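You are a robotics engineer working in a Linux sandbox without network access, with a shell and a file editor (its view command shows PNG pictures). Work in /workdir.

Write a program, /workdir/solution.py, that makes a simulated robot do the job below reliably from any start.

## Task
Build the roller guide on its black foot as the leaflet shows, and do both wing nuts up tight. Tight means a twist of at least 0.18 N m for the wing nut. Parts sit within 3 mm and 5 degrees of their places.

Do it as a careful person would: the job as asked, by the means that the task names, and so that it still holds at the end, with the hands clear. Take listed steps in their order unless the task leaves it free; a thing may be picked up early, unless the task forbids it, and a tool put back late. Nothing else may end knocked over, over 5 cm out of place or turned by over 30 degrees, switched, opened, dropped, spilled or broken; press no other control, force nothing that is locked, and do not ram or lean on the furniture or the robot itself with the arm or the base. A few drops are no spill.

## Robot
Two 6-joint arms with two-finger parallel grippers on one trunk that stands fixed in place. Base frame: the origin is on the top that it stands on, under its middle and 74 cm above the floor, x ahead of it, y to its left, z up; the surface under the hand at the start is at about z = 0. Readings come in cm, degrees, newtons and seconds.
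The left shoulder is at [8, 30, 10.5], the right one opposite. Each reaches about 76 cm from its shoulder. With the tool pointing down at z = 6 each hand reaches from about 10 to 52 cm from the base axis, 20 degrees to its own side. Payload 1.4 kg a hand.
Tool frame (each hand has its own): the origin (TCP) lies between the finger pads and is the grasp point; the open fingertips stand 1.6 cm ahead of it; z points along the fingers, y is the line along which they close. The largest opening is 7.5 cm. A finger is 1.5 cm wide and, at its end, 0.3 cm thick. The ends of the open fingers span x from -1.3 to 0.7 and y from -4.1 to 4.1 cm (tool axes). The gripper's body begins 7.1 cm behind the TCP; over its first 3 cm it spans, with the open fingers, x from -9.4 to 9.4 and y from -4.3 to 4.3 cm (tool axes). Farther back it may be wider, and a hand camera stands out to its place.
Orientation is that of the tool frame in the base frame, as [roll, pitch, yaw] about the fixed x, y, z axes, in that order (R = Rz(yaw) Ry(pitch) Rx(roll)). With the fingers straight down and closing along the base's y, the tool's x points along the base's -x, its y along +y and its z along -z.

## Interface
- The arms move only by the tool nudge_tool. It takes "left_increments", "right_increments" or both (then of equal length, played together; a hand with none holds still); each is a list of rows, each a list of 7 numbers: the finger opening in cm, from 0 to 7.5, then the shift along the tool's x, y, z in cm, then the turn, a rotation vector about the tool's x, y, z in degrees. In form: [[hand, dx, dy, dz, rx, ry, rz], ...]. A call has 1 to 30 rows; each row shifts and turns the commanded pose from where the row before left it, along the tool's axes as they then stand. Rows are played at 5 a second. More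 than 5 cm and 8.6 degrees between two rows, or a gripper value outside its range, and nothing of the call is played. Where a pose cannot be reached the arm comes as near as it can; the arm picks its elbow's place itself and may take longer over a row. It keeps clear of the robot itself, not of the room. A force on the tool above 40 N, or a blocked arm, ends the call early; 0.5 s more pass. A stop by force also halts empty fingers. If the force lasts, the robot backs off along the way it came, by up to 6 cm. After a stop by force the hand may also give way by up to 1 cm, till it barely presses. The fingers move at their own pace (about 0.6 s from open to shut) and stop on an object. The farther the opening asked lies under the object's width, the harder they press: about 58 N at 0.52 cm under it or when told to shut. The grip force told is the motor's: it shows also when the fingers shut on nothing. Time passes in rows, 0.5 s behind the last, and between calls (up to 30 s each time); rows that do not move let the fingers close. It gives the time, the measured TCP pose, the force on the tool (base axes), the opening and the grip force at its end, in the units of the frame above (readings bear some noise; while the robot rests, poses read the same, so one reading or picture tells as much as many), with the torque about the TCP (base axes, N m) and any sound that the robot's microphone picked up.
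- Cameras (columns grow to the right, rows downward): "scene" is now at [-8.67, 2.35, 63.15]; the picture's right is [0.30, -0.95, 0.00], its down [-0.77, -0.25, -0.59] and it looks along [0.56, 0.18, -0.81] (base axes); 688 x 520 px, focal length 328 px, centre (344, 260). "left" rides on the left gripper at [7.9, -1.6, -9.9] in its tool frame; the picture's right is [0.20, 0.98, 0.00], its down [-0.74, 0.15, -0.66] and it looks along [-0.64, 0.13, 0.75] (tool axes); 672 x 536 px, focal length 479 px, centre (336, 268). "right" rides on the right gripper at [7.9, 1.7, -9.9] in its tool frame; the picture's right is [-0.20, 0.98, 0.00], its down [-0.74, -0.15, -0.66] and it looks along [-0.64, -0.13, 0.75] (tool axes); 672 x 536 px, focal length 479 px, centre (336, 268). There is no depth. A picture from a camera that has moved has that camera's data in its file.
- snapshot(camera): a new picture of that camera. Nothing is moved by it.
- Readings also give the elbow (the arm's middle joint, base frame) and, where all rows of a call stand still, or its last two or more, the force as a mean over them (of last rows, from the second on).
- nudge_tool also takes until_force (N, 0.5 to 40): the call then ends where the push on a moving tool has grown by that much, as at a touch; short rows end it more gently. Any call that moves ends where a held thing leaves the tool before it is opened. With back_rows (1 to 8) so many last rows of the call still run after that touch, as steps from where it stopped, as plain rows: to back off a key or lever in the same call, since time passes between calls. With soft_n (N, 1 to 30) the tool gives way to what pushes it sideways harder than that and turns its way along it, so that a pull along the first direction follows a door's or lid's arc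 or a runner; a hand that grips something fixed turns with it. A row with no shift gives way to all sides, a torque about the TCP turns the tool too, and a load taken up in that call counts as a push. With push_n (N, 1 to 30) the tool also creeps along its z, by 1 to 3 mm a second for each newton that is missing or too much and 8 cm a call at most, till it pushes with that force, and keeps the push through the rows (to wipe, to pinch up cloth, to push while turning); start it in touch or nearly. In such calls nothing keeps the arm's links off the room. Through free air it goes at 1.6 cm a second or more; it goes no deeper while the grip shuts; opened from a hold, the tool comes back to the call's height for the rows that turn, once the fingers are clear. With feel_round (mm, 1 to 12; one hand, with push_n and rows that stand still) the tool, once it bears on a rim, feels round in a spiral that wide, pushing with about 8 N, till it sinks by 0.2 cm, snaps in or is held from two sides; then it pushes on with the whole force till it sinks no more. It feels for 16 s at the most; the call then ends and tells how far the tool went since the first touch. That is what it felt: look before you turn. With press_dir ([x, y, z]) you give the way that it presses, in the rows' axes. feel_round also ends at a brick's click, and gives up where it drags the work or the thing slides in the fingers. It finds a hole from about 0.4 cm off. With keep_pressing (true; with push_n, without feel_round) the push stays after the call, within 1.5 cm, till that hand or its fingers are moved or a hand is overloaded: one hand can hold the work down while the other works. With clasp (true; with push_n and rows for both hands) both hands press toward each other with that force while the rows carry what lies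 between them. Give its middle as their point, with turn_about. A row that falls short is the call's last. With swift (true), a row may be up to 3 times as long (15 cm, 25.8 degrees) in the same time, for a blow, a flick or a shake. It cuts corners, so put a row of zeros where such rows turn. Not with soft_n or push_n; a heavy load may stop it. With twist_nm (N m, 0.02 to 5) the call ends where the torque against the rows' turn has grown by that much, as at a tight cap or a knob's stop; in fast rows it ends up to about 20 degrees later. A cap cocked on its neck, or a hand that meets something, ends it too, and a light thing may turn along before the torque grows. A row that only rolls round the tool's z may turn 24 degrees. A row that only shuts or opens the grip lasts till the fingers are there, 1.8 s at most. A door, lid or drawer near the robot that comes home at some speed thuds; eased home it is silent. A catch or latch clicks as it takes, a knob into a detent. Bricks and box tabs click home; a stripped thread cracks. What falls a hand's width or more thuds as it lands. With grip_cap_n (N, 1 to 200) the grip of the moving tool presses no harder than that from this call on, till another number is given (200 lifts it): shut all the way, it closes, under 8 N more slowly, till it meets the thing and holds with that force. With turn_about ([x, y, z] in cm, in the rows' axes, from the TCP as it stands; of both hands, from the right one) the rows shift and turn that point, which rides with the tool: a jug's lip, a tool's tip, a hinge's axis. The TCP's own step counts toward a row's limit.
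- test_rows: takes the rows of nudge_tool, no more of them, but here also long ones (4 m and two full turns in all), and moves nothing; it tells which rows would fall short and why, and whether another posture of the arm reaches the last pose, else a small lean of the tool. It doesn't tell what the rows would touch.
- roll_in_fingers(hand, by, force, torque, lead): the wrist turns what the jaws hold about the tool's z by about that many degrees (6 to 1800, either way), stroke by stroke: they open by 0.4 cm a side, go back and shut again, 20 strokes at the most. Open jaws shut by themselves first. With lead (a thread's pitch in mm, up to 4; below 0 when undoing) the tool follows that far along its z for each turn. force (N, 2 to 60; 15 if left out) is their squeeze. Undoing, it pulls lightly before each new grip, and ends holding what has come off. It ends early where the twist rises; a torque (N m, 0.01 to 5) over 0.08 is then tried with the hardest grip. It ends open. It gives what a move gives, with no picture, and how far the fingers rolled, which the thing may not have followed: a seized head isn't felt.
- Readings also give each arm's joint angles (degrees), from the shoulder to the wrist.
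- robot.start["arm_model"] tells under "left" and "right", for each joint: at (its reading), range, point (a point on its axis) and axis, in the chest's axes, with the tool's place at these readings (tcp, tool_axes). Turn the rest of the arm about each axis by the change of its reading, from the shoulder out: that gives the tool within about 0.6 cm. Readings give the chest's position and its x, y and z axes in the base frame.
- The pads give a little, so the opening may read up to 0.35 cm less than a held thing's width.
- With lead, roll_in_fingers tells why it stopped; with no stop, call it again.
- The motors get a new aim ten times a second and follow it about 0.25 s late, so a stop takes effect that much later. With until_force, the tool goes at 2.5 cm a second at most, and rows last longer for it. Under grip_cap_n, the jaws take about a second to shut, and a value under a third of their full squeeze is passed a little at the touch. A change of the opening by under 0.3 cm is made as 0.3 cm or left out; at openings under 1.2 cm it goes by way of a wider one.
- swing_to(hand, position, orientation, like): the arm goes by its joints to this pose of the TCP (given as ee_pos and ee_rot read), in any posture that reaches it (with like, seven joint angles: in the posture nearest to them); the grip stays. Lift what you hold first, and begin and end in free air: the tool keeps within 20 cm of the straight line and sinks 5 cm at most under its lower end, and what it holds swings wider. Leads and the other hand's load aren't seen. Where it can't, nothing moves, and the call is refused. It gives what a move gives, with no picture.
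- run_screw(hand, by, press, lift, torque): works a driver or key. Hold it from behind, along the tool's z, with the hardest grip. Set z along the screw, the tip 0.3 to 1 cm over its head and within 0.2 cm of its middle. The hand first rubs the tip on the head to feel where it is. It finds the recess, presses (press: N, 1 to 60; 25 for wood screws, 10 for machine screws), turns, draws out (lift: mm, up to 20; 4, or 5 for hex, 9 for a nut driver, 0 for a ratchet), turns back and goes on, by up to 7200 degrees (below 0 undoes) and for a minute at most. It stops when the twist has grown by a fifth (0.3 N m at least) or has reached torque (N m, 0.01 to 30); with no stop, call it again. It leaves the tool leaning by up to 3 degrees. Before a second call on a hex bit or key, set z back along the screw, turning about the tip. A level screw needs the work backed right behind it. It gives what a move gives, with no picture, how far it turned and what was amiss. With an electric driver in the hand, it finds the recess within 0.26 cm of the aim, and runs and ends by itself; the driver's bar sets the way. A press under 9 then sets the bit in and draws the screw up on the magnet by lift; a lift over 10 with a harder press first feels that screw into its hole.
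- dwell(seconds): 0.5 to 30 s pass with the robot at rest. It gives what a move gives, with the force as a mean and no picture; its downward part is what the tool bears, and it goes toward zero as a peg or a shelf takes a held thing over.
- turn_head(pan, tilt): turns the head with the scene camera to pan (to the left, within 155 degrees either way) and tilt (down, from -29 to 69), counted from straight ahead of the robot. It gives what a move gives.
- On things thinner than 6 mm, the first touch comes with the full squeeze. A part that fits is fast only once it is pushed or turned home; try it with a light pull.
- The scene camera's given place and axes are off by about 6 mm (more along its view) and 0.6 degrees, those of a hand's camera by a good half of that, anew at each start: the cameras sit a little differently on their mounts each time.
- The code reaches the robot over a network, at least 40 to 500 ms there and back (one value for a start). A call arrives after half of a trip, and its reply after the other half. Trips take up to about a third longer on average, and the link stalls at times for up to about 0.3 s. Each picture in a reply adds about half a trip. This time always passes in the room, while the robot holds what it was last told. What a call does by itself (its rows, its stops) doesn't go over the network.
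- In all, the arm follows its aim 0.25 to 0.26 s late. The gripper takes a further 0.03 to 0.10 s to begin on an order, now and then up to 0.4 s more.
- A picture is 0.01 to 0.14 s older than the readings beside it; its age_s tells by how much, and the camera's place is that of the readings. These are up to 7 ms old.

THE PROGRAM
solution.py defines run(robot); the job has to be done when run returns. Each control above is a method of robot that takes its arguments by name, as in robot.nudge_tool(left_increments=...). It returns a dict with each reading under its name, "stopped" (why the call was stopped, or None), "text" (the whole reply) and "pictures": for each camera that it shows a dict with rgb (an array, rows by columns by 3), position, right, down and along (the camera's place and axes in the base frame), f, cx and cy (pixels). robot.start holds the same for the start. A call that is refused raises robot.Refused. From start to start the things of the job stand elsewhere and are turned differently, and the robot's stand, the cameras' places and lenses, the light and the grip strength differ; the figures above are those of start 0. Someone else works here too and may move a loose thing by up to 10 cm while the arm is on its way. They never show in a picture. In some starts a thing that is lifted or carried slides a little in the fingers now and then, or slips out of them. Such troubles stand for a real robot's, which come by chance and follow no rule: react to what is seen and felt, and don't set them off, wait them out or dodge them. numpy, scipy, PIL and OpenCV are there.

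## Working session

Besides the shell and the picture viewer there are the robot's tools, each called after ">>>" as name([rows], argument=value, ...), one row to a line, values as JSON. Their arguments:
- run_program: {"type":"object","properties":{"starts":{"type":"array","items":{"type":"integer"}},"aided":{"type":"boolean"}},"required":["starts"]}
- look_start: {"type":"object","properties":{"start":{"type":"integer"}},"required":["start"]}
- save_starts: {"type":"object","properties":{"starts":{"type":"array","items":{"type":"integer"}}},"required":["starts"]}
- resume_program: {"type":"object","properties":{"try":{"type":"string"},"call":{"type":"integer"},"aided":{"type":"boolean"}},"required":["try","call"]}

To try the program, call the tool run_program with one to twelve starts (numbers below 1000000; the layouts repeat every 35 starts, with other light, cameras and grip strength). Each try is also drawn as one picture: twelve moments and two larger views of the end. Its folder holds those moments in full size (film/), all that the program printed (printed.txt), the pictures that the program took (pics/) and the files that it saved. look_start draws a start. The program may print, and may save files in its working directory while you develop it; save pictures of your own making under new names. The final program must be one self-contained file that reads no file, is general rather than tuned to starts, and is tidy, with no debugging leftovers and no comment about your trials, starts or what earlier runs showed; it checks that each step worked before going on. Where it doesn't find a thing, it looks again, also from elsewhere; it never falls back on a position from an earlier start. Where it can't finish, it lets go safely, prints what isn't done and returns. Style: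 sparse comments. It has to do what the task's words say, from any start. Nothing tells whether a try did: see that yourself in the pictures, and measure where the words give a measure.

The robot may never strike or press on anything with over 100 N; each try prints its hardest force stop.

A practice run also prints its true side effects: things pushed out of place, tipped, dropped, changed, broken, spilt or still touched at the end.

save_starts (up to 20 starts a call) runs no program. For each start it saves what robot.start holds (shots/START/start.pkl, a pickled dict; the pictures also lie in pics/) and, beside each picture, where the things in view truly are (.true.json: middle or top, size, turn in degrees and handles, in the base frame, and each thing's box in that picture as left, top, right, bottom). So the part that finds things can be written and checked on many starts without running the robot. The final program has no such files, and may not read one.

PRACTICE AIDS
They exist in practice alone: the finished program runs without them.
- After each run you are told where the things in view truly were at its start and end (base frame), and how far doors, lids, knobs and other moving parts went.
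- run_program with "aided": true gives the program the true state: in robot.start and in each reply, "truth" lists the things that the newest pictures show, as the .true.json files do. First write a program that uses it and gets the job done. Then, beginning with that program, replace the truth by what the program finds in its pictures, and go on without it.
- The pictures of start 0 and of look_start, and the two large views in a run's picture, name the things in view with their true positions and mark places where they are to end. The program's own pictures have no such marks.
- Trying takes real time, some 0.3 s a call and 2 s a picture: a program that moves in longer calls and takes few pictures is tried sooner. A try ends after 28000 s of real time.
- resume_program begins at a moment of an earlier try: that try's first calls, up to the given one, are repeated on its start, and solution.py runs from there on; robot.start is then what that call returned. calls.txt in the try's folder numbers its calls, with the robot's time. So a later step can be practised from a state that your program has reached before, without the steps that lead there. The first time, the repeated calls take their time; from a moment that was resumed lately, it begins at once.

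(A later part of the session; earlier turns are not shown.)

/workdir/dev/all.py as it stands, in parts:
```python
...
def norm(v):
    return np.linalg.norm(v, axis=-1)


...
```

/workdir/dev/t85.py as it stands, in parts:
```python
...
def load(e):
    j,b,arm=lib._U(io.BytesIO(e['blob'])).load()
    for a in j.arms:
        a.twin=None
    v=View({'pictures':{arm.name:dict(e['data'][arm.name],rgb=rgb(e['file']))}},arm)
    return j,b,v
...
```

```bash
cd /workdir/dev; cat > t87.py <<'E'
import glob,pickle,re,sys,numpy as np
NAMES = {'guide foot': 'foot', 'steel axle': 'axle', 'thrust washer': 'washer', 'bronze bush': 'bush', 'guide roller': 'roller', 'spacer': 'spacer', 'top rail': 'rail', 'wing nut': 'nut'}
for run in sorted(sum((glob.glob('../runs/%s_start*'%a) for a in sys.argv[1:]),[])):
    try: L=pickle.load(open(run+'/log.pkl','rb'))
    except: continue
    lines=open(run+'/say.txt').read().split('\n')
    for i,l in enumerate(lines):
        m=re.match(r'\s*(\d+)\s+\d+ spotted (\w+) \[(.*)\] (.*)',l)
        if not m: continue
        n=int(m[1]); p=np.array(m[3].split(),float); T={}
        tr=next(d['truth'] for d in L[::-1] if d['n']<=n and d.get('truth'))
        c=[(np.linalg.norm(np.array(t['centre'])-p),NAMES.get(t['name'],t['name'])) for t in tr if 'centre' in t]
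        same=min([d for d,k in c if k==m[2]],default=99); foot=min([d for d,k in c if k=='foot'],default=99)
        see=next(x for x in lines[i:] if ' see ' in x)
        print(run[8:],n,m[2],p.round(1),m[4],'REAL' if same<2.5 else 'fake','%.1f'%same,'foot %.0f'%foot,min(c)[1],'|',see.split('see')[1].split(None,1)[1][:70])
E
python t87.py 035 036
```

```text
035_start28 386 rail [ 36.2 -28.9   0.6] 0.79 REAL 1.6 foot 45 rail | 0.74/844/0.9 [ 0.5  1.3 -0.   0.   0.   2.7] 
035_start29 523 spacer [22.5  3.7  2.2] 0.72 REAL 2.2 foot 8 spacer | 0.50/152/2.3 [0. 0. 0. 0. 0. 0.] 
035_start29 523 nut [22.8  6.5  2.4] 0.67 fake 14.2 foot 8 spacer | 0.50/152/2.3 [0. 0. 0. 0. 0. 0.] 
035_start29 523 axle [30.8 11.4  0.4] 0.56 fake 5.4 foot 6 axle | 0.50/152/2.3 [0. 0. 0. 0. 0. 0.] 
035_start29 525 nut [24.5  1.3  2.4] 0.58 fake 14.5 foot 8 spacer | 0.42/126/1.2 [0. 0. 0. 0. 0. 0.] 
035_start29 527 axle [37.7  4.5  0.4] 0.53 fake 5.9 foot 8 axle | 0.30/95/3.1 [0. 0. 0. 0. 0. 0.] 
035_start29 527 nut [21.4  4.5  2.4] 0.56 fake 15.9 foot 9 spacer | 0.30/95/3.1 [0. 0. 0. 0. 0. 0.] 
035_start29 529 nut [38.6 11.   0.8] 0.47 fake 6.8 foot 10 spacer | 0.46/147/1.6 [0. 0. 0. 0. 0. 0.] 
035_start29 536 axle [30.6  1.3  0.4] 0.60 fake 5.6 foot 6 axle | 0.48/203/1.0 [0. 0. 0. 0. 0. 0.] 
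035_start29 536 axle [36.5  3.9  0.4] 0.52 fake 5.5 foot 7 axle | 0.48/203/1.0 [0. 0. 0. 0. 0. 0.] 
035_start29 536 nut [25.3 -1.2  0.8] 0.47 fake 15.8 foot 9 spacer | 0.48/203/1.0 [0. 0. 0. 0. 0. 0.] 
035_start29 540 nut [39.4 10.4  2.4] 0.49 fake 5.7 foot 10 spacer | 0.32/278/0.3 [0. 0. 0. 0. 0. 0.] 
035_start29 545 axle [37.7  4.5  0.4] 0.45 fake 5.9 foot 8 spacer | 0.85/435/1.0 [-0.  0.  0.  0.  0.  0.] 
035_start29 587 nut [45.7 39.6  0.8] 0.55 fake 32.8 foot 37 axle stand | 0.37/175/1.9 [0. 0. 0. 0. 0. 0.] 
035_start29 644 spacer [22.6  3.5  2.2] 0.70 REAL 2.1 foot 8 spacer | 0.50/203/2.3 [11.9  8.6 -0.  -0.   0.  -8.9] 
035_start29 644 nut [22.5  6.5  2.4] 0.64 fake 14.5 foot 8 spacer | 0.50/203/2.3 [11.9  8.6 -0.  -0.   0.  -8.9] 
035_start29 644 axle [30.8 11.4  0.4] 0.58 fake 5.4 foot 6 axle | 0.50/203/2.3 [11.9  8.6 -0.  -0.   0.  -8.9] 
035_start29 646 spacer [23.4  5.5  2.2] 0.68 REAL 2.2 foot 7 spacer | 0.91/734/2.9 [-0.1 -0.1 -0.  -0.   0.   0. ] 
035_start29 646 spacer [22.9  7.1  3.2] 0.46 fake 3.6 foot 7 spacer | 0.91/734/2.9 [-0.1 -0.1 -0.  -0.   0.   0. ] 
035_start29 646 spacer [26.7  8.8  2.2] 0.47 fake 5.5 foot 5 axle | 0.91/734/2.9 [-0.1 -0.1 -0.  -0.   0.   0. ] 
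035_start29 648 spacer [22.6  3.3  2.2] 0.72 REAL 2.2 foot 8 spacer | 0.46/143/2.1 [0. 0. 0. 0. 0. 0.] 
035_start29 648 nut [22.9  6.2  2.4] 0.62 fake 14.1 foot 7 spacer | 0.46/143/2.1 [0. 0. 0. 0. 0. 0.] 
035_start29 648 axle [30.4 11.   0.4] 0.57 fake 5.3 foot 6 axle | 0.46/143/2.1 [0. 0. 0. 0. 0. 0.] 
035_start29 650 spacer [24.   0.8  2.2] 0.51 fake 3.2 foot 8 spacer | 0.82/911/4.1 [ 0.  0.  0. -0. -0.  0.] 
035_start29 652 axle [37.7  4.3  0.4] 0.52 fake 5.9 foot 8 axle | 0.31/164/0.6 [0. 0. 0. 0. 0. 0.] 
035_start29 652 nut [21.3  4.1  2.4] 0.58 fake 16.1 foot 9 spacer | 0.31/164/0.6 [0. 0. 0. 0. 0. 0.] 
035_start29 654 nut [38.5 10.8  0.8] 0.48 fake 6.7 foot 10 spacer | 0.49/140/1.5 [0. 0. 0. 0. 0. 0.] 
035_start29 661 axle [30.2  0.8  0.4] 0.62 fake 5.8 foot 6 axle | 0.39/240/0.6 [0. 0. 0. 0. 0. 0.] 
035_start29 661 axle [35.9  3.5  0.4] 0.53 fake 5.5 foot 7 axle | 0.39/240/0.6 [0. 0. 0. 0. 0. 0.] 
035_start29 661 nut [25.5 -1.3  0.8] 0.46 fake 15.8 foot 9 spacer | 0.39/240/0.6 [0. 0. 0. 0. 0. 0.] 
035_start29 670 axle [37.7  4.3  0.4] 0.46 fake 5.9 foot 8 spacer | 0.86/372/0.4 [ 0.  0.  0. -0.  0.  0.] 
035_start29 680 nut [ 4.9 -5.1  0.8] 0.51 fake 34.6 foot 28 spacer | 0.40/291/0.7 [0. 0. 0. 0. 0. 0.] 
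035_start29 712 nut [43.1 39.5  3. ] 0.54 fake 31.7 foot 36 axle stand | 0.41/355/1.2 [0. 0. 0. 0. 0. 0.] 
035_start29 771 spacer [22.6  3.4  2.2] 0.72 REAL 2.2 foot 8 spacer | 0.52/157/2.0 [ 8.4  9.8 -0.  -0.   0.  -8.4] 
035_start29 771 nut [22.6  6.4  2.4] 0.64 fake 14.4 foot 8 spacer | 0.52/157/2.0 [ 8.4  9.8 -0.  -0.   0.  -8.4] 
035_start29 771 axle [30.7 11.2  0.4] 0.56 fake 5.3 foot 6 axle | 0.52/157/2.0 [ 8.4  9.8 -0.  -0.   0.  -8.4] 
035_start29 773 nut [22.9  1.7  2.4] 0.66 fake 15.6 foot 9 spacer | 0.39/262/3.2 [0. 0. 0. 0. 0. 0.] 
035_start31 276 nut [29.8 -0.7  2.4] 0.51 fake 13.5 foot 8 axle | 0.91/1326/1.3 [-0.  0.  0.  0. -0.  0.] 
035_start31 276 axle [26.7 11.   0.4] 0.53 fake 6.1 foot 8 washer | 0.91/1326/1.3 [-0.  0.  0.  0. -0.  0.] 
035_start31 278 spacer [32.8 -1.3  2.2] 0.60 fake 10.1 foot 8 axle | 0.92/1191/3.5 [-0.2  0.2 -0.  -0.  -0.  -0. ] 
035_start31 278 spacer [30.2  1.2  2.2] 0.60 fake 12.5 foot 6 axle | 0.92/1191/3.5 [-0.2  0.2 -0.  -0.  -0.  -0. ] 
035_start31 278 spacer [42.   0.1  1.6] 0.84 REAL 0.8 foot 12 spacer | 0.92/1191/3.5 [-0.2  0.2 -0.  -0.  -0.  -0. ] 
035_start31 278 axle [27.  11.3  0.4] 0.59 fake 5.8 foot 8 washer | 0.92/1191/3.5 [-0.2  0.2 -0.  -0.  -0.  -0. ] 
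035_start31 280 spacer [42.1  0.2  1.6] 0.82 REAL 0.8 foot 12 spacer | 0.78/1139/1.8 [-0. -0.  0. -0.  0. -0.] 
035_start31 282 rail [29.   7.9  0.6] 0.70 fake 43.3 foot 5 washer | 0.90/800/2.7 [ 0.  -0.1 -0.  -0.   0.   0. ] 
035_start31 282 nut [31.1 -0.8  2.1] 0.60 fake 13.7 foot 8 axle | 0.90/800/2.7 [ 0.  -0.1 -0.  -0.   0.   0. ] 
035_start31 282 spacer [42.1  0.2  1.6] 0.82 REAL 0.7 foot 12 spacer | 0.90/800/2.7 [ 0.  -0.1 -0.  -0.   0.   0. ] 
035_start31 282 axle [37.5  3.8  0.4] 0.55 fake 4.8 foot 6 axle | 0.90/800/2.7 [ 0.  -0.1 -0.  -0.   0.   0. ] 
035_start31 282 axle [36.3 10.   0.4] 0.50 fake 5.0 foot 6 washer | 0.90/800/2.7 [ 0.  -0.1 -0.  -0.   0.   0. ] 
035_start31 286 nut [ 25.2 -14.    0.8] 0.84 REAL 1.1 foot 22 nut | 0.99/326/2.0 [ 0.1 -0.1  0.   0.  -0.   0. ] 
035_start31 286 axle [28.5  1.6  0.4] 0.45 fake 6.0 foot 7 axle | 0.99/326/2.0 [ 0.1 -0.1  0.   0.  -0.   0. ] 
035_start31 288 spacer [42.2  0.2  1.6] 0.85 REAL 0.7 foot 12 spacer | 0.92/605/3.0 [-0.1  0.1  0.  -0.  -0.  -0. ] 
035_start31 290 spacer [42.1  0.1  1.6] 0.84 REAL 0.8 foot 12 spacer | 0.94/178/0.5 [ 0.  0.  0. -0.  0.  0.] 
035_start31 296 nut [7.1 1.4 0.8] 0.74 fake 24.3 foot 26 roller | 0.00/0/0.0 [0. 0. 0. 0. 0. 0.] 
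035_start31 298 nut [45.6 33.1  0.8] 0.65 fake 50.6 foot 29 washer | 0.00/0/0.0 [0. 0. 0. 0. 0. 0.] 
035_start31 333 rail [ 39.2 -33.7   0.6] 0.73 REAL 0.6 foot 41 rail | 0.00/0/0.0 [0. 0. 0. 0. 0. 0.] 
035_start31 333 spacer [ 17.3 -17.2   1.6] 0.77 REAL 0.9 foot 29 spacer | 0.00/0/0.0 [0. 0. 0. 0. 0. 0.] 
035_start31 335 rail [ 39.6 -33.6   0.6] 0.84 REAL 0.5 foot 41 rail | 0.00/0/0.0 [0. 0. 0. 0. 0. 0.] 
035_start31 335 nut [ 40.  -24.4   0.8] 0.83 REAL 0.5 foot 32 nut | 0.00/0/0.0 [0. 0. 0. 0. 0. 0.] 
035_start31 344 spacer [ 35.4 -36.    1.6] 0.64 fake 25.3 foot 43 rail | 0.00/0/0.0 [0. 0. 0. 0. 0. 0.] 
035_start31 344 spacer [ 32.4 -36.9   1.6] 0.63 fake 24.0 foot 44 rail | 0.00/0/0.0 [0. 0. 0. 0. 0. 0.] 
035_start31 344 nut [ 32.5 -35.2   0.8] 0.84 fake 13.0 foot 42 rail | 0.00/0/0.0 [0. 0. 0. 0. 0. 0.] 
035_start31 344 nut [ 40.2 -25.6   0.5] 0.75 REAL 0.9 foot 34 nut | 0.00/0/0.0 [0. 0. 0. 0. 0. 0.] 
035_start31 346 rail [ 39.8 -34.7   0.6] 0.85 REAL 0.6 foot 42 rail | 0.00/0/0.0 [0. 0. 0. 0. 0. 0.] 
035_start31 375 nut [29.7 -0.7  2.4] 0.48 fake 13.4 foot 8 axle | 0.93/1343/2.2 [ 0.1 -0.  -0.  -0.   0.   0. ] 
035_start31 375 nut [42.2  0.6  0.8] 0.48 fake 21.4 foot 12 spacer | 0.93/1343/2.2 [ 0.1 -0.  -0.  -0.   0.   0. ] 
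035_start31 375 axle [26.7 10.8  0.4] 0.57 fake 6.1 foot 8 washer | 0.93/1343/2.2 [ 0.1 -0.  -0.  -0.   0.   0. ] 
035_start31 377 spacer [32.1 -1.2  2.2] 0.59 fake 10.8 foot 8 axle | 0.91/1181/4.6 [-0.1  0.1 -0.  -0.   0.  -0. ] 
035_start31 377 spacer [30.1  1.   2.2] 0.60 fake 12.6 foot 7 axle | 0.91/1181/4.6 [-0.1  0.1 -0.  -0.   0.  -0. ] 
035_start31 377 axle [26.9 10.3  2. ] 0.57 fake 5.3 foot 7 washer | 0.91/1181/4.6 [-0.1  0.1 -0.  -0.   0.  -0. ] 
035_start31 377 nut [34.  -1.4  2.4] 0.61 fake 14.6 foot 9 axle | 0.91/1181/4.6 [-0.1  0.1 -0.  -0.   0.  -0. ] 
035_start31 377 spacer [42.   0.2  1.6] 0.85 REAL 0.8 foot 12 spacer | 0.91/1181/4.6 [-0.1  0.1 -0.  -0.   0.  -0. ] 
035_start31 379 spacer [42.1  0.1  1.6] 0.83 REAL 0.8 foot 12 spacer | 0.86/1109/1.5 [-0. -0.  0. -0.  0. -0.] 
035_start31 381 rail [29.2  7.2  0.6] 0.69 fake 42.6 foot 5 axle | 0.90/799/2.3 [ 0. -0. -0. -0.  0.  0.] 
035_start31 381 nut [31.1 -0.9  2.1] 0.63 fake 13.7 foot 8 axle | 0.90/799/2.3 [ 0. -0. -0. -0.  0.  0.] 
035_start31 381 spacer [42.1  0.1  1.6] 0.83 REAL 0.8 foot 12 spacer | 0.90/799/2.3 [ 0. -0. -0. -0.  0.  0.] 
035_start31 381 axle [37.5  3.8  0.4] 0.58 fake 4.7 foot 6 axle | 0.90/799/2.3 [ 0. -0. -0. -0.  0.  0.] 
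035_start31 381 axle [36.4  9.8  0.4] 0.49 fake 5.2 foot 5 washer | 0.90/799/2.3 [ 0. -0. -0. -0.  0.  0.] 
035_start31 385 nut [ 25.4 -13.9   0.8] 0.83 REAL 0.9 foot 22 nut | 1.00/301/1.1 [ 0. -0.  0. -0. -0.  0.] 
035_start31 387 spacer [42.1  0.3  1.6] 0.86 REAL 0.7 foot 12 spacer | 0.90/567/2.0 [-0.   0.1  0.  -0.  -0.   0. ] 
035_start31 389 spacer [42.1  0.1  1.6] 0.83 REAL 0.8 foot 12 spacer | 0.91/164/0.5 [-0. -0. -0. -0.  0.  0.] 
035_start31 397 nut [45.6 32.8  0.8] 0.65 fake 50.3 foot 29 axle stand | 0.00/0/0.0 [0. 0. 0. 0. 0. 0.] 
035_start31 434 rail [ 39.3 -33.9   0.6] 0.83 REAL 0.4 foot 41 rail | 0.00/0/0.0 [0. 0. 0. 0. 0. 0.] 
035_start31 434 nut [ 40.1 -24.8   0.8] 0.83 REAL 0.2 foot 33 nut | 0.00/0/0.0 [0. 0. 0. 0. 0. 0.] 
035_start31 443 rail [ 39.  -35.5   0.6] 0.62 REAL 1.6 foot 43 rail | 0.00/0/0.0 [0. 0. 0. 0. 0. 0.] 
035_start31 445 rail [ 39.3 -34.9   0.6] 0.83 REAL 0.8 foot 42 rail | 0.00/0/0.0 [0. 0. 0. 0. 0. 0.] 
035_start31 476 nut [29.6 -0.7  2.4] 0.47 fake 13.4 foot 8 axle | 0.91/1357/1.6 [ 0. -0.  0.  0.  0.  0.] 
035_start31 476 nut [42.2  0.6  0.8] 0.55 fake 21.4 foot 12 spacer | 0.91/1357/1.6 [ 0. -0.  0.  0.  0.  0.] 
035_start31 476 axle [26.6 10.8  0.4] 0.58 fake 6.1 foot 8 washer | 0.91/1357/1.6 [ 0. -0.  0.  0.  0.  0.] 
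035_start31 478 spacer [32.8 -1.4  2.2] 0.60 fake 10.1 foot 8 axle | 0.94/1188/2.3 [-0.  0. -0. -0.  0. -0.] 
035_start31 478 spacer [29.9  1.2  2.2] 0.59 fake 12.9 foot 7 axle | 0.94/1188/2.3 [-0.  0. -0. -0.  0. -0.] 
035_start31 478 spacer [41.9  0.   1.6] 0.85 REAL 1.0 foot 12 spacer | 0.94/1188/2.3 [-0.  0. -0. -0.  0. -0.] 
035_start31 478 axle [26.9 11.3  0.4] 0.61 fake 5.9 foot 8 washer | 0.94/1188/2.3 [-0.  0. -0. -0.  0. -0.] 
035_start31 480 spacer [42.   0.1  1.6] 0.84 REAL 0.9 foot 12 spacer | 0.78/1109/1.8 [-0. -0. -0. -0.  0. -0.] 
035_start31 482 rail [29.1  7.7  0.6] 0.70 fake 43.1 foot 5 washer | 0.89/802/3.3 [ 0. -0. -0. -0.  0. -0.] 
035_start31 482 nut [31.  -0.9  2.1] 0.61 fake 13.6 foot 8 axle | 0.89/802/3.3 [ 0. -0. -0. -0.  0. -0.] 
035_start31 482 spacer [42.1 -0.   1.6] 0.80 REAL 0.8 foot 12 spacer | 0.89/802/3.3 [ 0. -0. -0. -0.  0. -0.] 
035_start31 482 axle [37.4  3.7  0.4] 0.55 fake 4.7 foot 6 axle | 0.89/802/3.3 [ 0. -0. -0. -0.  0. -0.] 
035_start31 482 axle [36.4  9.8  0.4] 0.51 fake 5.1 foot 5 washer | 0.89/802/3.3 [ 0. -0. -0. -0.  0. -0.] 
035_start31 486 nut [ 25.2 -13.9   0.8] 0.83 REAL 1.0 foot 22 nut | 1.00/292/0.7 [ 0. -0.  0. -0. -0. -0.] 
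035_start31 486 axle [28.5  1.6  0.4] 0.47 fake 6.0 foot 7 axle | 1.00/292/0.7 [ 0. -0.  0. -0. -0. -0.] 
035_start31 488 spacer [42.   0.2  1.6] 0.85 REAL 0.8 foot 12 spacer | 0.92/592/2.3 [-0.  0.  0. -0. -0.  0.] 
035_start31 490 spacer [42.1 -0.   1.6] 0.84 REAL 0.9 foot 12 spacer | 0.94/184/1.7 [-0. -0. -0. -0.  0. -0.] 
035_start31 496 nut [7.  1.5 0.8] 0.73 fake 24.5 foot 27 roller | 0.00/0/0.0 [0. 0. 0. 0. 0. 0.] 
035_start31 498 nut [45.5 33.1  0.8] 0.64 fake 50.5 foot 29 washer | 0.00/0/0.0 [0. 0. 0. 0. 0. 0.] 
035_start31 535 rail [ 39.4 -33.9   0.6] 0.82 REAL 0.3 foot 42 rail | 0.00/0/0.0 [0. 0. 0. 0. 0. 0.] 
035_start31 535 nut [ 40.1 -24.8   0.8] 0.81 REAL 0.2 foot 33 nut | 0.00/0/0.0 [0. 0. 0. 0. 0. 0.] 
035_start31 544 rail [ 38.7 -35.5   0.6] 0.58 REAL 1.7 foot 43 rail | 0.00/0/0.0 [0. 0. 0. 0. 0. 0.] 
035_start31 546 rail [ 39.3 -34.9   0.6] 0.82 REAL 0.8 foot 42 rail | 0.00/0/0.0 [0. 0. 0. 0. 0. 0.] 
035_start31 575 nut [42.   0.6  0.8] 0.57 fake 21.3 foot 12 spacer | 0.93/1343/1.9 [ 0. -0.  0.  0.  0.  0.] 
035_start31 575 axle [26.6 11.   0.4] 0.54 fake 6.1 foot 8 washer | 0.93/1343/1.9 [ 0. -0.  0.  0.  0.  0.] 
035_start31 577 spacer [32.6 -1.3  2.2] 0.58 fake 10.3 foot 8 axle | 0.93/1176/2.2 [-0.  0. -0. -0. -0. -0.] 
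035_start31 577 spacer [30.   1.3  2.2] 0.63 fake 12.7 foot 6 axle | 0.93/1176/2.2 [-0.  0. -0. -0. -0. -0.] 
035_start31 577 spacer [41.9  0.   1.6] 0.84 REAL 1.0 foot 12 spacer | 0.93/1176/2.2 [-0.  0. -0. -0. -0. -0.] 
035_start31 577 axle [26.9 11.2  0.4] 0.61 fake 5.9 foot 8 washer | 0.93/1176/2.2 [-0.  0. -0. -0. -0. -0.] 
035_start31 579 spacer [42.   0.1  1.6] 0.83 REAL 0.9 foot 12 spacer | 0.82/1113/1.5 [-0. -0. -0. -0.  0. -0.] 
035_start31 581 rail [28.9  7.8  0.6] 0.69 fake 43.2 foot 5 washer | 0.90/796/2.6 [ 0. -0. -0. -0.  0.  0.] 
035_start31 581 nut [31.  -0.9  2.1] 0.61 fake 13.6 foot 8 axle | 0.90/796/2.6 [ 0. -0. -0. -0.  0.  0.] 
035_start31 581 spacer [42.   0.1  1.6] 0.81 REAL 0.9 foot 12 spacer | 0.90/796/2.6 [ 0. -0. -0. -0.  0.  0.] 
035_start31 581 axle [37.4  3.6  0.4] 0.59 fake 4.7 foot 6 axle | 0.90/796/2.6 [ 0. -0. -0. -0.  0.  0.] 
035_start31 581 axle [36.4  9.6  0.4] 0.48 fake 5.1 foot 5 washer | 0.90/796/2.6 [ 0. -0. -0. -0.  0.  0.] 
035_start31 585 nut [ 25.2 -14.    0.8] 0.85 REAL 1.0 foot 22 nut | 1.00/292/1.3 [ 0. -0.  0. -0. -0. -0.] 
035_start31 587 spacer [42.   0.3  1.6] 0.85 REAL 0.7 foot 12 spacer | 0.93/602/1.9 [ 0.  0.  0. -0. -0.  0.] 
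035_start31 589 spacer [42.1 -0.   1.6] 0.83 REAL 0.9 foot 12 spacer | 0.87/204/0.4 [-0. -0. -0. -0.  0.  0.] 
035_start31 595 roller [7.3 2.1 1.3] 0.75 REAL 0.6 foot 26 roller | 0.82/397/1.0 [-1.1 -0.9  0.  -0.   0.   0. ] 
035_start31 614 spacer [7.1 2.1 0.6] 0.57 fake 22.6 foot 26 roller | 0.40/299/0.2 [0. 0. 0. 0. 0. 0.] 
035_start31 614 nut [8.5 2.4 0.5] 0.73 fake 23.9 foot 25 roller | 0.40/299/0.2 [0. 0. 0. 0. 0. 0.] 
035_start31 703 spacer [26.6 10.   1.6] 0.76 fake 6.0 foot 7 washer | 0.83/1334/3.1 [18.9 -6.4  0.  -0.  -0.  -0.5] DRIFT 1.20
035_start31 703 nut [27.3  7.   0.8] 0.67 fake 20.6 foot 6 axle | 0.83/1334/3.1 [18.9 -6.4  0.  -0.  -0.  -0.5] DRIFT 1.20
035_start31 731 rail [ 38.8 -33.2   0.6] 0.93 REAL 1.0 foot 41 rail | 0.84/1497/1.6 [ 0.3 -0.5 -0.   0.   0.  -0.8] 
035_start31 742 rail [ 39.2 -31.8   0.6] 0.96 REAL 1.1 foot 39 rail | 0.90/1276/0.9 [ 1.1  0.3  0.  -0.   0.  -1.5] 
035_start31 788 bush [32.   2.3  3. ] 0.45 fake 8.2 foot 5 axle | 0.65/457/5.3 [11.  -4.7  0.   0.   0.   4.5] DRIFT 0.25
035_start31 788 bush [30.3  9.5  3. ] 0.45 REAL 2.1 foot 4 roller | 0.65/457/5.3 [11.  -4.7  0.   0.   0.   4.5] DRIFT 0.25
035_start31 788 spacer [27.7  5.   0.6] 0.68 fake 8.1 foot 6 axle | 0.65/457/5.3 [11.  -4.7  0.   0.   0.   4.5] DRIFT 0.25
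035_start31 788 spacer [26.9  8.9  0.6] 0.76 fake 6.8 foot 7 washer | 0.65/457/5.3 [11.  -4.7  0.   0.   0.   4.5] DRIFT 0.25
035_start31 955 nut [29.7 -2.6  0.8] 0.62 fake 7.1 foot 10 spacer | 0.42/174/0.6 [0. 0. 0. 0. 0. 0.] 
035_start31 958 bush [31.9  2.8  2.3] 0.45 fake 7.8 foot 4 axle | 0.70/643/5.7 [-11.5   7.7   0.1  -0.1  -0.   -0.2] DRIFT 0.25
035_start31 958 axle [31.6 -2.6  0.4] 0.68 fake 6.7 foot 10 spacer | 0.70/643/5.7 [-11.5   7.7   0.1  -0.1  -0.   -0.2] DRIFT 0.25
< truncated lines 139-215 >
...washer [30.6 28.8  1.8] 0.68 REAL 0.8 foot 13 washer | 0.85/1569/3.8 [-0.2  0.   0.  -0.   0.  -0. ] 
035_start56 164 rail [16.9 21.3  0.6] 0.68 fake 27.8 foot 4 axle | 0.85/1569/3.8 [-0.2  0.   0.  -0.   0.  -0. ] 
035_start56 164 nut [20.9 13.9  2.4] 0.76 fake 29.7 foot 9 axle | 0.85/1569/3.8 [-0.2  0.   0.  -0.   0.  -0. ] 
035_start56 166 washer [31.1 33.8  1.8] 0.72 REAL 0.8 foot 17 washer | 0.90/1369/2.3 [ 0.2 -0.   0.  -0.  -0.   0.1] 
035_start56 166 washer [30.6 28.8  1.8] 0.72 REAL 0.8 foot 13 washer | 0.90/1369/2.3 [ 0.2 -0.   0.  -0.  -0.   0.1] 
035_start56 166 washer [30.1 23.8  1.8] 0.71 REAL 0.9 foot 12 washer | 0.90/1369/2.3 [ 0.2 -0.   0.  -0.  -0.   0.1] 
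035_start56 168 washer [31.1 33.8  1.8] 0.66 REAL 0.8 foot 17 washer | 0.88/1334/1.1 [-0.  0.  0. -0. -0.  0.] 
035_start56 168 washer [30.6 28.8  1.8] 0.66 REAL 0.8 foot 13 washer | 0.88/1334/1.1 [-0.  0.  0. -0. -0.  0.] 
035_start56 168 rail [16.7 22.2  0.6] 0.81 fake 28.4 foot 3 axle | 0.88/1334/1.1 [-0.  0.  0. -0. -0.  0.] 
035_start56 168 rail [22.  20.7  0.6] 0.70 fake 23.1 foot 5 axle | 0.88/1334/1.1 [-0.  0.  0. -0. -0.  0.] 
035_start56 168 spacer [20.1 27.5  2.2] 0.47 fake 26.0 foot 5 axle | 0.88/1334/1.1 [-0.  0.  0. -0. -0.  0.] 
035_start56 171 washer [30.6 28.8  1.8] 0.20 REAL 0.8 foot 13 washer | 0.89/688/2.6 [-0.1 -0.4  0.  -0.   0.  -0. ] 
035_start56 171 washer [30.1 23.8  1.8] 0.67 REAL 0.9 foot 12 washer | 0.89/688/2.6 [-0.1 -0.4  0.  -0.   0.  -0. ] 
035_start56 171 rail [16.5 21.8  0.6] 0.82 fake 28.4 foot 4 axle | 0.89/688/2.6 [-0.1 -0.4  0.  -0.   0.  -0. ] 
035_start56 171 nut [23.4 18.9  0.8] 0.54 fake 31.4 foot 7 axle | 0.89/688/2.6 [-0.1 -0.4  0.  -0.   0.  -0. ] 
035_start56 171 spacer [21.3 28.9  3.2] 0.72 fake 27.3 foot 7 axle | 0.89/688/2.6 [-0.1 -0.4  0.  -0.   0.  -0. ] 
035_start56 173 washer [31.1 33.8  1.8] 0.70 REAL 0.8 foot 17 washer | 0.92/497/3.6 [-0.2  0.2 -0.   0.   0.  -0.2] 
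035_start56 173 washer [30.6 28.8  1.8] 0.73 REAL 0.8 foot 13 washer | 0.92/497/3.6 [-0.2  0.2 -0.   0.   0.  -0.2] 
035_start56 173 washer [30.1 23.8  1.8] 0.64 REAL 0.9 foot 12 washer | 0.92/497/3.6 [-0.2  0.2 -0.   0.   0.  -0.2] 
035_start56 173 rail [21.9 22.3  0.6] 0.70 fake 24.0 foot 4 axle | 0.92/497/3.6 [-0.2  0.2 -0.   0.   0.  -0.2] 
035_start56 175 washer [30.1 23.8  1.8] 0.71 REAL 0.9 foot 12 washer | 0.84/539/2.9 [-0.3 -0.1  0.   0.   0.  -0. ] 
035_start56 175 spacer [18.7 14.5  3.2] 0.73 fake 14.2 foot 8 foot | 0.84/539/2.9 [-0.3 -0.1  0.   0.   0.  -0. ] 
035_start56 177 axle [14.3 25.1  0.4] 0.54 fake 4.5 foot 6 axle | 0.59/163/0.3 [0. 0. 0. 0. 0. 0.] 
035_start56 179 bush [35.8 29.1  2.2] 0.88 REAL 0.7 foot 18 bush | 0.00/0/0.0 [0. 0. 0. 0. 0. 0.] 
035_start56 179 nut [54.5 27.4  0.8] 0.49 fake 34.1 foot 36 axle stand | 0.00/0/0.0 [0. 0. 0. 0. 0. 0.] 
035_start56 181 rail [42.2  8.4  0.6] 0.88 REAL 0.6 foot 28 rail | 0.00/0/0.0 [0. 0. 0. 0. 0. 0.] 
035_start56 181 nut [45.7 22.1  0.8] 0.67 fake 27.2 foot 27 axle stand | 0.00/0/0.0 [0. 0. 0. 0. 0. 0.] 
035_start56 183 washer [31.1 33.8  1.8] 0.71 REAL 0.8 foot 17 washer | 0.00/0/0.0 [0. 0. 0. 0. 0. 0.] 
035_start56 188 roller [ 29.7 -16.4   1.3] 0.89 REAL 1.4 foot 41 roller | 0.00/0/0.0 [0. 0. 0. 0. 0. 0.] 
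035_start56 188 roller [31.1 -2.7  1.3] 0.84 REAL 1.0 foot 28 roller | 0.00/0/0.0 [0. 0. 0. 0. 0. 0.] 
035_start56 188 spacer [25.8  1.5  1.6] 0.74 REAL 0.8 foot 22 spacer | 0.00/0/0.0 [0. 0. 0. 0. 0. 0.] 
035_start56 190 rail [ -5.4 -11.4   0.6] 0.58 fake 51.1 foot 42 spacer | 0.30/178/1.6 [0. 0. 0. 0. 0. 0.] 
035_start56 190 axle [ -0.3 -12.    0.4] 0.61 fake 99.0 foot 40 spacer | 0.30/178/1.6 [0. 0. 0. 0. 0. 0.] 
035_start56 190 nut [ -1.2 -16.1   0.8] 0.73 fake 46.3 foot 44 roller | 0.30/178/1.6 [0. 0. 0. 0. 0. 0.] 
035_start56 195 spacer [44.3 37.2  1.6] 0.60 fake 40.1 foot 29 axle stand | 0.00/0/0.0 [0. 0. 0. 0. 0. 0.] 
035_start56 197 rail [42.4  8.3  0.6] 0.90 REAL 0.9 foot 28 rail | 0.00/0/0.0 [0. 0. 0. 0. 0. 0.] 
035_start56 197 spacer [ 46.6 -12.9   1.6] 0.83 REAL 1.2 foot 45 spacer | 0.00/0/0.0 [0. 0. 0. 0. 0. 0.] 
035_start56 197 nut [44.6 -5.3  0.8] 0.80 REAL 0.8 foot 38 nut | 0.00/0/0.0 [0. 0. 0. 0. 0. 0.] 
035_start56 197 spacer [31.8 -4.   0.6] 0.65 fake 9.0 foot 30 roller | 0.00/0/0.0 [0. 0. 0. 0. 0. 0.] 
035_start56 205 axle [45.1 34.   3.1] 0.60 fake 99.0 foot 29 rail | 0.02/35/0.1 [0. 0. 0. 0. 0. 0.] 
035_start56 217 spacer [ 46.5 -12.9   1.6] 0.83 REAL 1.1 foot 45 spacer | 0.00/0/0.0 [0. 0. 0. 0. 0. 0.] 
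035_start56 226 roller [ 27.7 -24.6   1.3] 0.82 REAL 0.9 foot 48 roller | 0.00/0/0.0 [0. 0. 0. 0. 0. 0.] 
035_start56 226 roller [ 28.1 -16.1   1.3] 0.79 REAL 0.7 foot 40 roller | 0.00/0/0.0 [0. 0. 0. 0. 0. 0.] 
035_start56 228 nut [ 50.6 -19.5   0.8] 0.83 REAL 1.9 foot 53 nut | 0.00/0/0.0 [0. 0. 0. 0. 0. 0.] 
035_start56 236 nut [ 53.4 -19.2   0.8] 0.85 REAL 1.0 foot 54 nut | 0.00/0/0.0 [0. 0. 0. 0. 0. 0.] 
035_start56 236 spacer [ 46.3 -12.8   1.6] 0.81 REAL 0.9 foot 45 spacer | 0.00/0/0.0 [0. 0. 0. 0. 0. 0.] 
036_start1 202 spacer [31.9 22.2  2.2] 0.65 fake 8.7 foot 7 washer | 0.46/212/1.6 [0. 0. 0. 0. 0. 0.] 
036_start1 204 roller [43.7 18.3  1.3] 0.87 REAL 0.5 foot 15 roller | 0.76/290/0.2 [-0.4 -0.3 -0.   0.  -0.   0. ] 
036_start1 204 axle [28.6 34.3  2. ] 0.60 fake 4.5 foot 8 washer | 0.14/259/2.5 [0. 0. 0. 0. 0. 0.] 
036_start1 206 spacer [37.  26.7  3.2] 0.57 fake 15.3 foot 4 axle | 0.30/140/1.3 [0. 0. 0. 0. 0. 0.] 
036_start1 206 axle [29.6 27.6  2. ] 0.64 fake 4.2 foot 4 washer | 0.52/235/1.1 [0. 0. 0. 0. 0. 0.] 
036_start1 208 rail [31.7 25.6  0.6] 0.68 fake 99.0 foot 5 washer | 0.34/208/1.5 [0. 0. 0. 0. 0. 0.] 
036_start1 208 nut [28.2 35.3  2.4] 0.58 fake 49.7 foot 8 washer | 0.21/141/0.5 [0. 0. 0. 0. 0. 0.] 
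036_start1 210 bush [ 9.6 38.2  1.4] 0.88 REAL 1.0 foot 99 bush | 0.90/157/0.2 [ 0.1  0.9 -0.  -0.   0.   0. ] 
036_start1 210 nut [12.8 36.   0.8] 0.72 fake 50.4 foot 99 bush | 0.29/327/3.3 [0. 0. 0. 0. 0. 0.] 
036_start1 212 nut [17.2 42.5  0.5] 0.68 fake 56.5 foot 99 bush | 0.20/312/2.2 [0. 0. 0. 0. 0. 0.] 
036_start16 68 nut [45.2 39.9  0.8] 0.65 fake 37.7 foot 41 axle | 0.32/230/2.1 [0. 0. 0. 0. 0. 0.] 
036_start18 429 axle [20.6  9.   0.4] 0.51 fake 5.3 foot 6 axle | 0.46/147/0.3 [0. 0. 0. 0. 0. 0.] 
036_start18 429 axle [19.3 15.8  0.4] 0.47 fake 5.5 foot 7 axle | 0.67/141/1.6 [-0.  -6.4 -7.9 -3.1 -0.   0. ] 
036_start18 433 spacer [22.8  4.1  2.2] 0.57 fake 3.6 foot 8 spacer | 0.37/191/3.2 [0. 0. 0. 0. 0. 0.] 
036_start18 433 nut [26.4  3.2  0.8] 0.52 fake 10.7 foot 10 spacer | 0.36/149/0.1 [0. 0. 0. 0. 0. 0.] 
036_start18 435 axle [29.4 10.   0.4] 0.56 fake 5.2 foot 6 axle | 0.69/212/0.3 [ 0.   0.9  0.4 -3.3  0.  -0. ] 
036_start18 457 axle [20.3 11.1  0.4] 0.48 fake 5.2 foot 5 axle | 0.57/131/1.9 [0. 0. 0. 0. 0. 0.] 
036_start18 459 axle [20.2  7.6  0.4] 0.47 fake 5.8 foot 7 axle | 0.75/186/0.3 [-0.  -1.2  0.1 -3.1  0.   0. ] 
036_start18 459 axle [21.6 20.7  0.4] 0.47 fake 9.3 foot 9 spacer | 0.63/138/1.0 [-0.  -4.4  2.9  2.6 -0.   0. ] 
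036_start18 477 axle [23.  25.7  0.4] 0.59 fake 10.2 foot 14 spacer | 0.97/62/0.9 [ 0.   4.  -1.6  7.2  0.   0. ] 
036_start18 477 nut [ 6.3 41.3  0.5] 0.55 fake 43.3 foot 34 bush board | 0.39/108/2.1 [0. 0. 0. 0. 0. 0.] 
036_start18 483 spacer [47.6 36.3  0.6] 0.72 fake 29.2 foot 33 axle stand | 0.63/96/0.8 [-0.  -2.2  1.2 -8.8 -0.   0. ] 
036_start23 219 bush [27.7 30.5  1.4] 0.87 REAL 1.7 foot 12 bush | 0.96/181/0.1 [ 0.2  0.2 -0.  -0.   0.   0. ] 
036_start23 219 nut [27.1 16.4  2.4] 0.49 fake 26.9 foot 5 axle | 0.46/212/2.9 [0. 0. 0. 0. 0. 0.] 
036_start23 219 spacer [22.6 18.   2.2] 0.59 fake 4.8 foot 9 spacer | 0.32/200/0.2 [0. 0. 0. 0. 0. 0.] 
036_start23 219 nut [24.  17.3  2.4] 0.72 fake 27.8 foot 8 axle | 0.39/156/3.6 [0. 0. 0. 0. 0. 0.] 
036_start23 221 spacer [21.6 21.1  2.2] 0.55 fake 2.7 foot 10 spacer | 0.50/231/0.1 [0. 0. 0. 0. 0. 0.] 
036_start23 221 spacer [22.7 18.5  3.2] 0.67 fake 4.8 foot 9 spacer | 0.88/102/0.6 [-0.   0.3  2.9 -1.2  0.   0. ] 
036_start23 221 spacer [21.5 18.6  3.2] 0.67 fake 3.8 foot 10 spacer | 0.49/133/0.3 [0. 0. 0. 0. 0. 0.] 
036_start23 221 axle [25.6 22.1  2. ] 0.46 REAL 2.0 foot 7 axle | 0.96/313/0.3 [ 0.  -0.4 -1.1 -1.9  0.   0. ] 
036_start23 221 axle [31.9 23.8  0.4] 0.52 fake 5.1 foot 5 washer | 0.72/253/0.5 [0.  1.1 2.1 4.7 0.  0. ] 
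036_start23 221 axle [26.2 24.4  0.4] 0.47 fake 3.2 foot 8 axle | 0.78/234/0.8 [-0.  -0.8  3.  -7.3 -0.   0. ] 
036_start23 223 spacer [27.4 19.1  3.2] 0.72 fake 8.7 foot 4 axle | 0.53/138/0.7 [0. 0. 0. 0. 0. 0.] 
036_start23 223 spacer [24.6 19.5  3.2] 0.89 fake 6.0 foot 7 axle | 0.43/111/0.5 [0. 0. 0. 0. 0. 0.] 
036_start23 223 spacer [17.7 21.8  1.6] 0.76 REAL 1.5 foot 14 spacer | 0.96/184/1.1 [-4.6 -5.4  0.  -0.  -0.   0. ] 
036_start23 223 nut [35.9 22.1  2.1] 0.64 fake 34.0 foot 5 axle | 0.34/344/3.0 [0. 0. 0. 0. 0. 0.] 
036_start23 223 spacer [19.9 26.2  0.6] 0.68 fake 5.4 foot 14 spacer | 0.16/188/0.3 [0. 0. 0. 0. 0. 0.] 
036_start23 225 spacer [22.5 17.5  2.2] 0.57 fake 5.1 foot 9 spacer | 0.54/255/3.6 [0. 0. 0. 0. 0. 0.] 
036_start23 225 nut [21.4 16.8  2.4] 0.52 fake 99.0 foot 11 spacer | 0.30/357/1.0 [0. 0. 0. 0. 0. 0.] 
036_start23 227 axle [11.1 41.3  0.4] 0.66 fake 99.0 foot 30 bush board | 0.16/256/0.9 [0. 0. 0. 0. 0. 0.] 
036_start23 247 roller [20.1  6.5  1.3] 0.77 REAL 1.9 foot 17 roller | 0.82/437/0.7 [-0.4  0.4 -0.  -0.  -0.   0. ] 
036_start23 247 spacer [29.3  4.9  1.6] 0.76 REAL 1.9 foot 15 spacer | 0.90/140/0.2 [-0.4 -1.2 -0.  -0.   0.   0. ] 
036_start23 253 nut [36.7 23.4  0.8] 0.51 fake 35.4 foot 7 foot | 0.65/160/0.8 [-1.3 -3.9 -0.  -0.   0.  13.3] 
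036_start23 253 nut [43.2 31.   0.8] 0.65 fake 42.9 foot 17 bush | 0.42/228/0.3 [0. 0. 0. 0. 0. 0.] 
036_start23 260 nut [21.8 18.1  2.4] 0.62 fake 28.9 foot 10 spacer | 0.46/286/1.6 [0. 0. 0. 0. 0. 0.] 
036_start23 265 nut [23.9 -9.9  0.8] 0.84 REAL 2.1 foot 30 nut | 0.80/247/0.3 [ 0.2 -1.1 -0.  -0.  -0.   0.7] 
036_start23 265 nut [16.6 -3.1  0.8] 0.63 fake 11.9 foot 27 roller | 0.01/319/0.2 [0. 0. 0. 0. 0. 0.] 
036_start23 267 rail [41.3 -1.6  0.6] 0.97 REAL 1.8 foot 23 rail | 0.89/1111/1.5 [-2.1 -0.7 -0.   0.  -0.   0.8] 
036_start23 267 nut [ 51.6 -10.1   0.8] 0.84 REAL 2.2 foot 36 nut | 0.87/172/0.5 [ 2.1 -2.   0.  -0.   0.   3.5] 
036_start23 271 spacer [51.8 37.3  1.6] 0.84 fake 36.7 foot 27 axle stand | 0.42/167/0.7 [0. 0. 0. 0. 0. 0.] 
036_start23 307 roller [ 31.3 -21.5   1.3] 0.88 REAL 1.5 foot 41 roller | 0.85/335/1.9 [-4.8 -0.7 -0.   0.  -0.   0. ] 
036_start23 309 roller [ 38.3 -28.8   1.3] 0.82 REAL 2.1 foot 49 roller | 0.83/494/1.9 [-3.5  0.6 -0.  -0.  -0.   0. ] 
036_start23 344 nut [  3.8 -55.    0.8] 0.69 fake 49.8 foot 79 roller | 0.16/278/0.5 [0. 0. 0. 0. 0. 0.] 
036_start24 28 nut [17.1  9.9  0.5] 0.77 fake 23.4 foot 20 roller | 0.00/0/0.0 [0. 0. 0. 0. 0. 0.] 
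036_start24 28 nut [16.  12.   0.8] 0.46 fake 25.5 foot 20 roller | 0.33/185/0.2 [0. 0. 0. 0. 0. 0.] 
036_start24 195 spacer [38.8 14.6  3.2] 0.63 fake 23.6 foot 7 axle | 0.90/73/4.5 [-28.    3.1   0.    0.    0.    0. ] 
036_start24 195 spacer [38.4 17.7  2.2] 0.72 fake 26.6 foot 5 washer | 0.50/201/3.4 [0. 0. 0. 0. 0. 0.] 
036_start24 195 nut [35.6 12.1  2.4] 0.48 fake 99.0 foot 8 axle | 0.37/115/0.4 [0. 0. 0. 0. 0. 0.] 
036_start24 198 spacer [38.5 19.5  2.2] 0.58 fake 28.5 foot 4 axle | 0.48/213/2.8 [0. 0. 0. 0. 0. 0.] 
036_start24 198 nut [39.4 17.6  2.1] 0.57 fake 9.0 foot 6 axle | 0.16/435/0.3 [0. 0. 0. 0. 0. 0.] 
036_start24 198 nut [41.  14.4  0.8] 0.55 fake 5.6 foot 9 nut | 0.39/147/1.0 [0. 0. 0. 0. 0. 0.] 
036_start24 198 nut [38.9 22.1  2.4] 0.46 fake 12.9 foot 5 axle | 0.61/131/2.2 [ 9.6  2.7 -0.   0.   0.  33.6] 
036_start24 244 nut [ 6.4 -2.   0.5] 0.71 fake 29.4 foot 36 roller | 0.44/176/0.3 [0. 0. 0. 0. 0. 0.] 
036_start24 261 spacer [34.2 11.4  2.2] 0.61 fake 20.5 foot 9 axle | 0.52/238/3.8 [0. 0. 0. 0. 0. 0.] 
036_start24 261 nut [33.7 10.1  2.4] 0.61 fake 12.1 foot 10 spacer board | 0.29/377/1.1 [0. 0. 0. 0. 0. 0.] 
036_start24 298 spacer [32.6 17.4  2.2] 0.70 fake 26.7 foot 4 axle | 0.45/234/0.5 [0. 0. 0. 0. 0. 0.] 
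036_start24 298 spacer [33.1 13.2  2.2] 0.66 fake 22.5 foot 7 axle | 0.53/201/2.1 [0. 0. 0. 0. 0. 0.] 
036_start24 300 spacer [32.  20.8  2.2] 0.77 fake 30.2 foot 3 roller | 0.50/239/0.4 [0. 0. 0. 0. 0. 0.] 
036_start24 300 nut [32.4 17.3  2.4] 0.73 fake 14.6 foot 4 axle | 0.18/294/0.2 [0. 0. 0. 0. 0. 0.] 
036_start24 395 axle [31.5 21.   2. ] 0.73 fake 3.1 foot 3 roller | 0.54/342/1.7 [0. 0. 0. 0. 0. 0.] 
036_start24 395 axle [32.4 14.8  2. ] 0.73 fake 3.3 foot 6 axle | 0.51/308/1.1 [0. 0. 0. 0. 0. 0.] 
036_start29 537 spacer [22.5  3.6  2.2] 0.71 REAL 2.3 foot 8 spacer | 0.75/133/3.1 [ -0.   -2.6 -19.8  -5.8   0.   -0. ] 
036_start29 537 nut [22.3  6.6  2.4] 0.65 fake 14.5 foot 8 spacer | 0.47/163/2.2 [0. 0. 0. 0. 0. 0.] 
036_start29 537 axle [30.6 11.3  0.4] 0.55 fake 5.3 foot 6 axle | 0.66/261/0.1 [ 0.  -0.2  0.4  0.2 -0.   0. ] 
036_start29 541 axle [37.6  4.8  0.4] 0.53 fake 5.7 foot 8 axle | 0.29/137/1.4 [0. 0. 0. 0. 0. 0.] 
036_start29 541 spacer [21.2  4.6  3.2] 0.50 fake 3.5 foot 9 spacer | 0.41/111/1.5 [0. 0. 0. 0. 0. 0.] 
036_start29 543 axle [38.4 10.8  0.4] 0.47 fake 6.3 foot 10 spacer | 0.65/116/0.7 [ 0.   1.3  2.3  6.2 -0.  -0. ] 
036_start29 557 nut [ 12.6 -36.4   0.8] 0.81 REAL 0.2 foot 46 nut | 0.84/335/0.3 [-0.3  0.7  0.   0.  -0.   1.1] 
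036_start29 567 nut [22.4  7.   2.4] 0.62 fake 14.4 foot 8 spacer | 0.55/126/1.6 [ 4.2  9.8 -0.   0.  -0.  -7. ] 
036_start29 571 nut [22.8  6.7  2.4] 0.62 fake 14.0 foot 8 spacer | 0.53/133/2.1 [  7.6  11.1  -0.   -0.    0.  -21.1] 
036_start29 573 spacer [23.3  5.6  2.2] 0.68 REAL 2.5 foot 7 spacer | 0.16/210/0.3 [0. 0. 0. 0. 0. 0.] 
036_start29 573 spacer [26.5  9.1  2.2] 0.46 fake 5.7 foot 5 axle | 0.71/256/1.1 [-0.  -5.9 -2.2  0.3 -0.   0. ] 
036_start29 573 spacer [21.9  6.1  1.6] 0.47 fake 3.9 foot 9 spacer | 0.45/136/0.8 [0. 0. 0. 0. 0. 0.] 
036_start29 576 nut [22.6  6.6  2.4] 0.64 fake 14.3 foot 8 spacer | 0.53/135/2.2 [ 10.5  10.3  -0.   -0.    0.  -15.7] 
036_start29 578 nut [22.8  5.4  2.1] 0.71 fake 14.5 foot 8 spacer | 0.28/317/2.6 [0. 0. 0. 0. 0. 0.] 
036_start29 578 nut [21.6  5.3  2.4] 0.48 fake 15.5 foot 9 spacer | 0.34/174/0.9 [0. 0. 0. 0. 0. 0.] 
036_start29 578 nut [23.7  8.2  0.8] 0.46 fake 13.7 foot 7 spacer | 0.42/319/0.1 [0. 0. 0. 0. 0. 0.] 
036_start29 580 nut [22.7  6.6  2.4] 0.64 fake 14.2 foot 8 spacer | 0.45/145/2.1 [0. 0. 0. 0. 0. 0.] 
036_start29 584 axle [37.5  4.5  0.4] 0.51 fake 5.8 foot 8 axle | 0.60/214/0.5 [-0.   1.1 -2.4  0.2 -0.  -0. ] 
036_start29 584 nut [21.2  4.3  2.4] 0.52 fake 16.1 foot 9 spacer | 0.30/149/0.5 [0. 0. 0. 0. 0. 0.] 
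036_start29 586 axle [38.5 10.6  0.4] 0.46 fake 99.0 foot 10 spacer | 0.93/32/0.4 [ 0.  -1.5  1.5  2.3  0.  -0. ] 
036_start29 599 nut [ 12.7 -36.7   0.8] 0.81 REAL 0.3 foot 46 nut | 0.87/337/0.2 [ 0.7  0.4  0.   0.  -0.   1.1] 
036_start7 350 rail [ 51.3 -12.    0.6] 0.57 REAL 0.7 foot 38 rail | 0.81/639/1.1 [ 3.4 -0.3  0.   0.  -0.  -0.9] 
```

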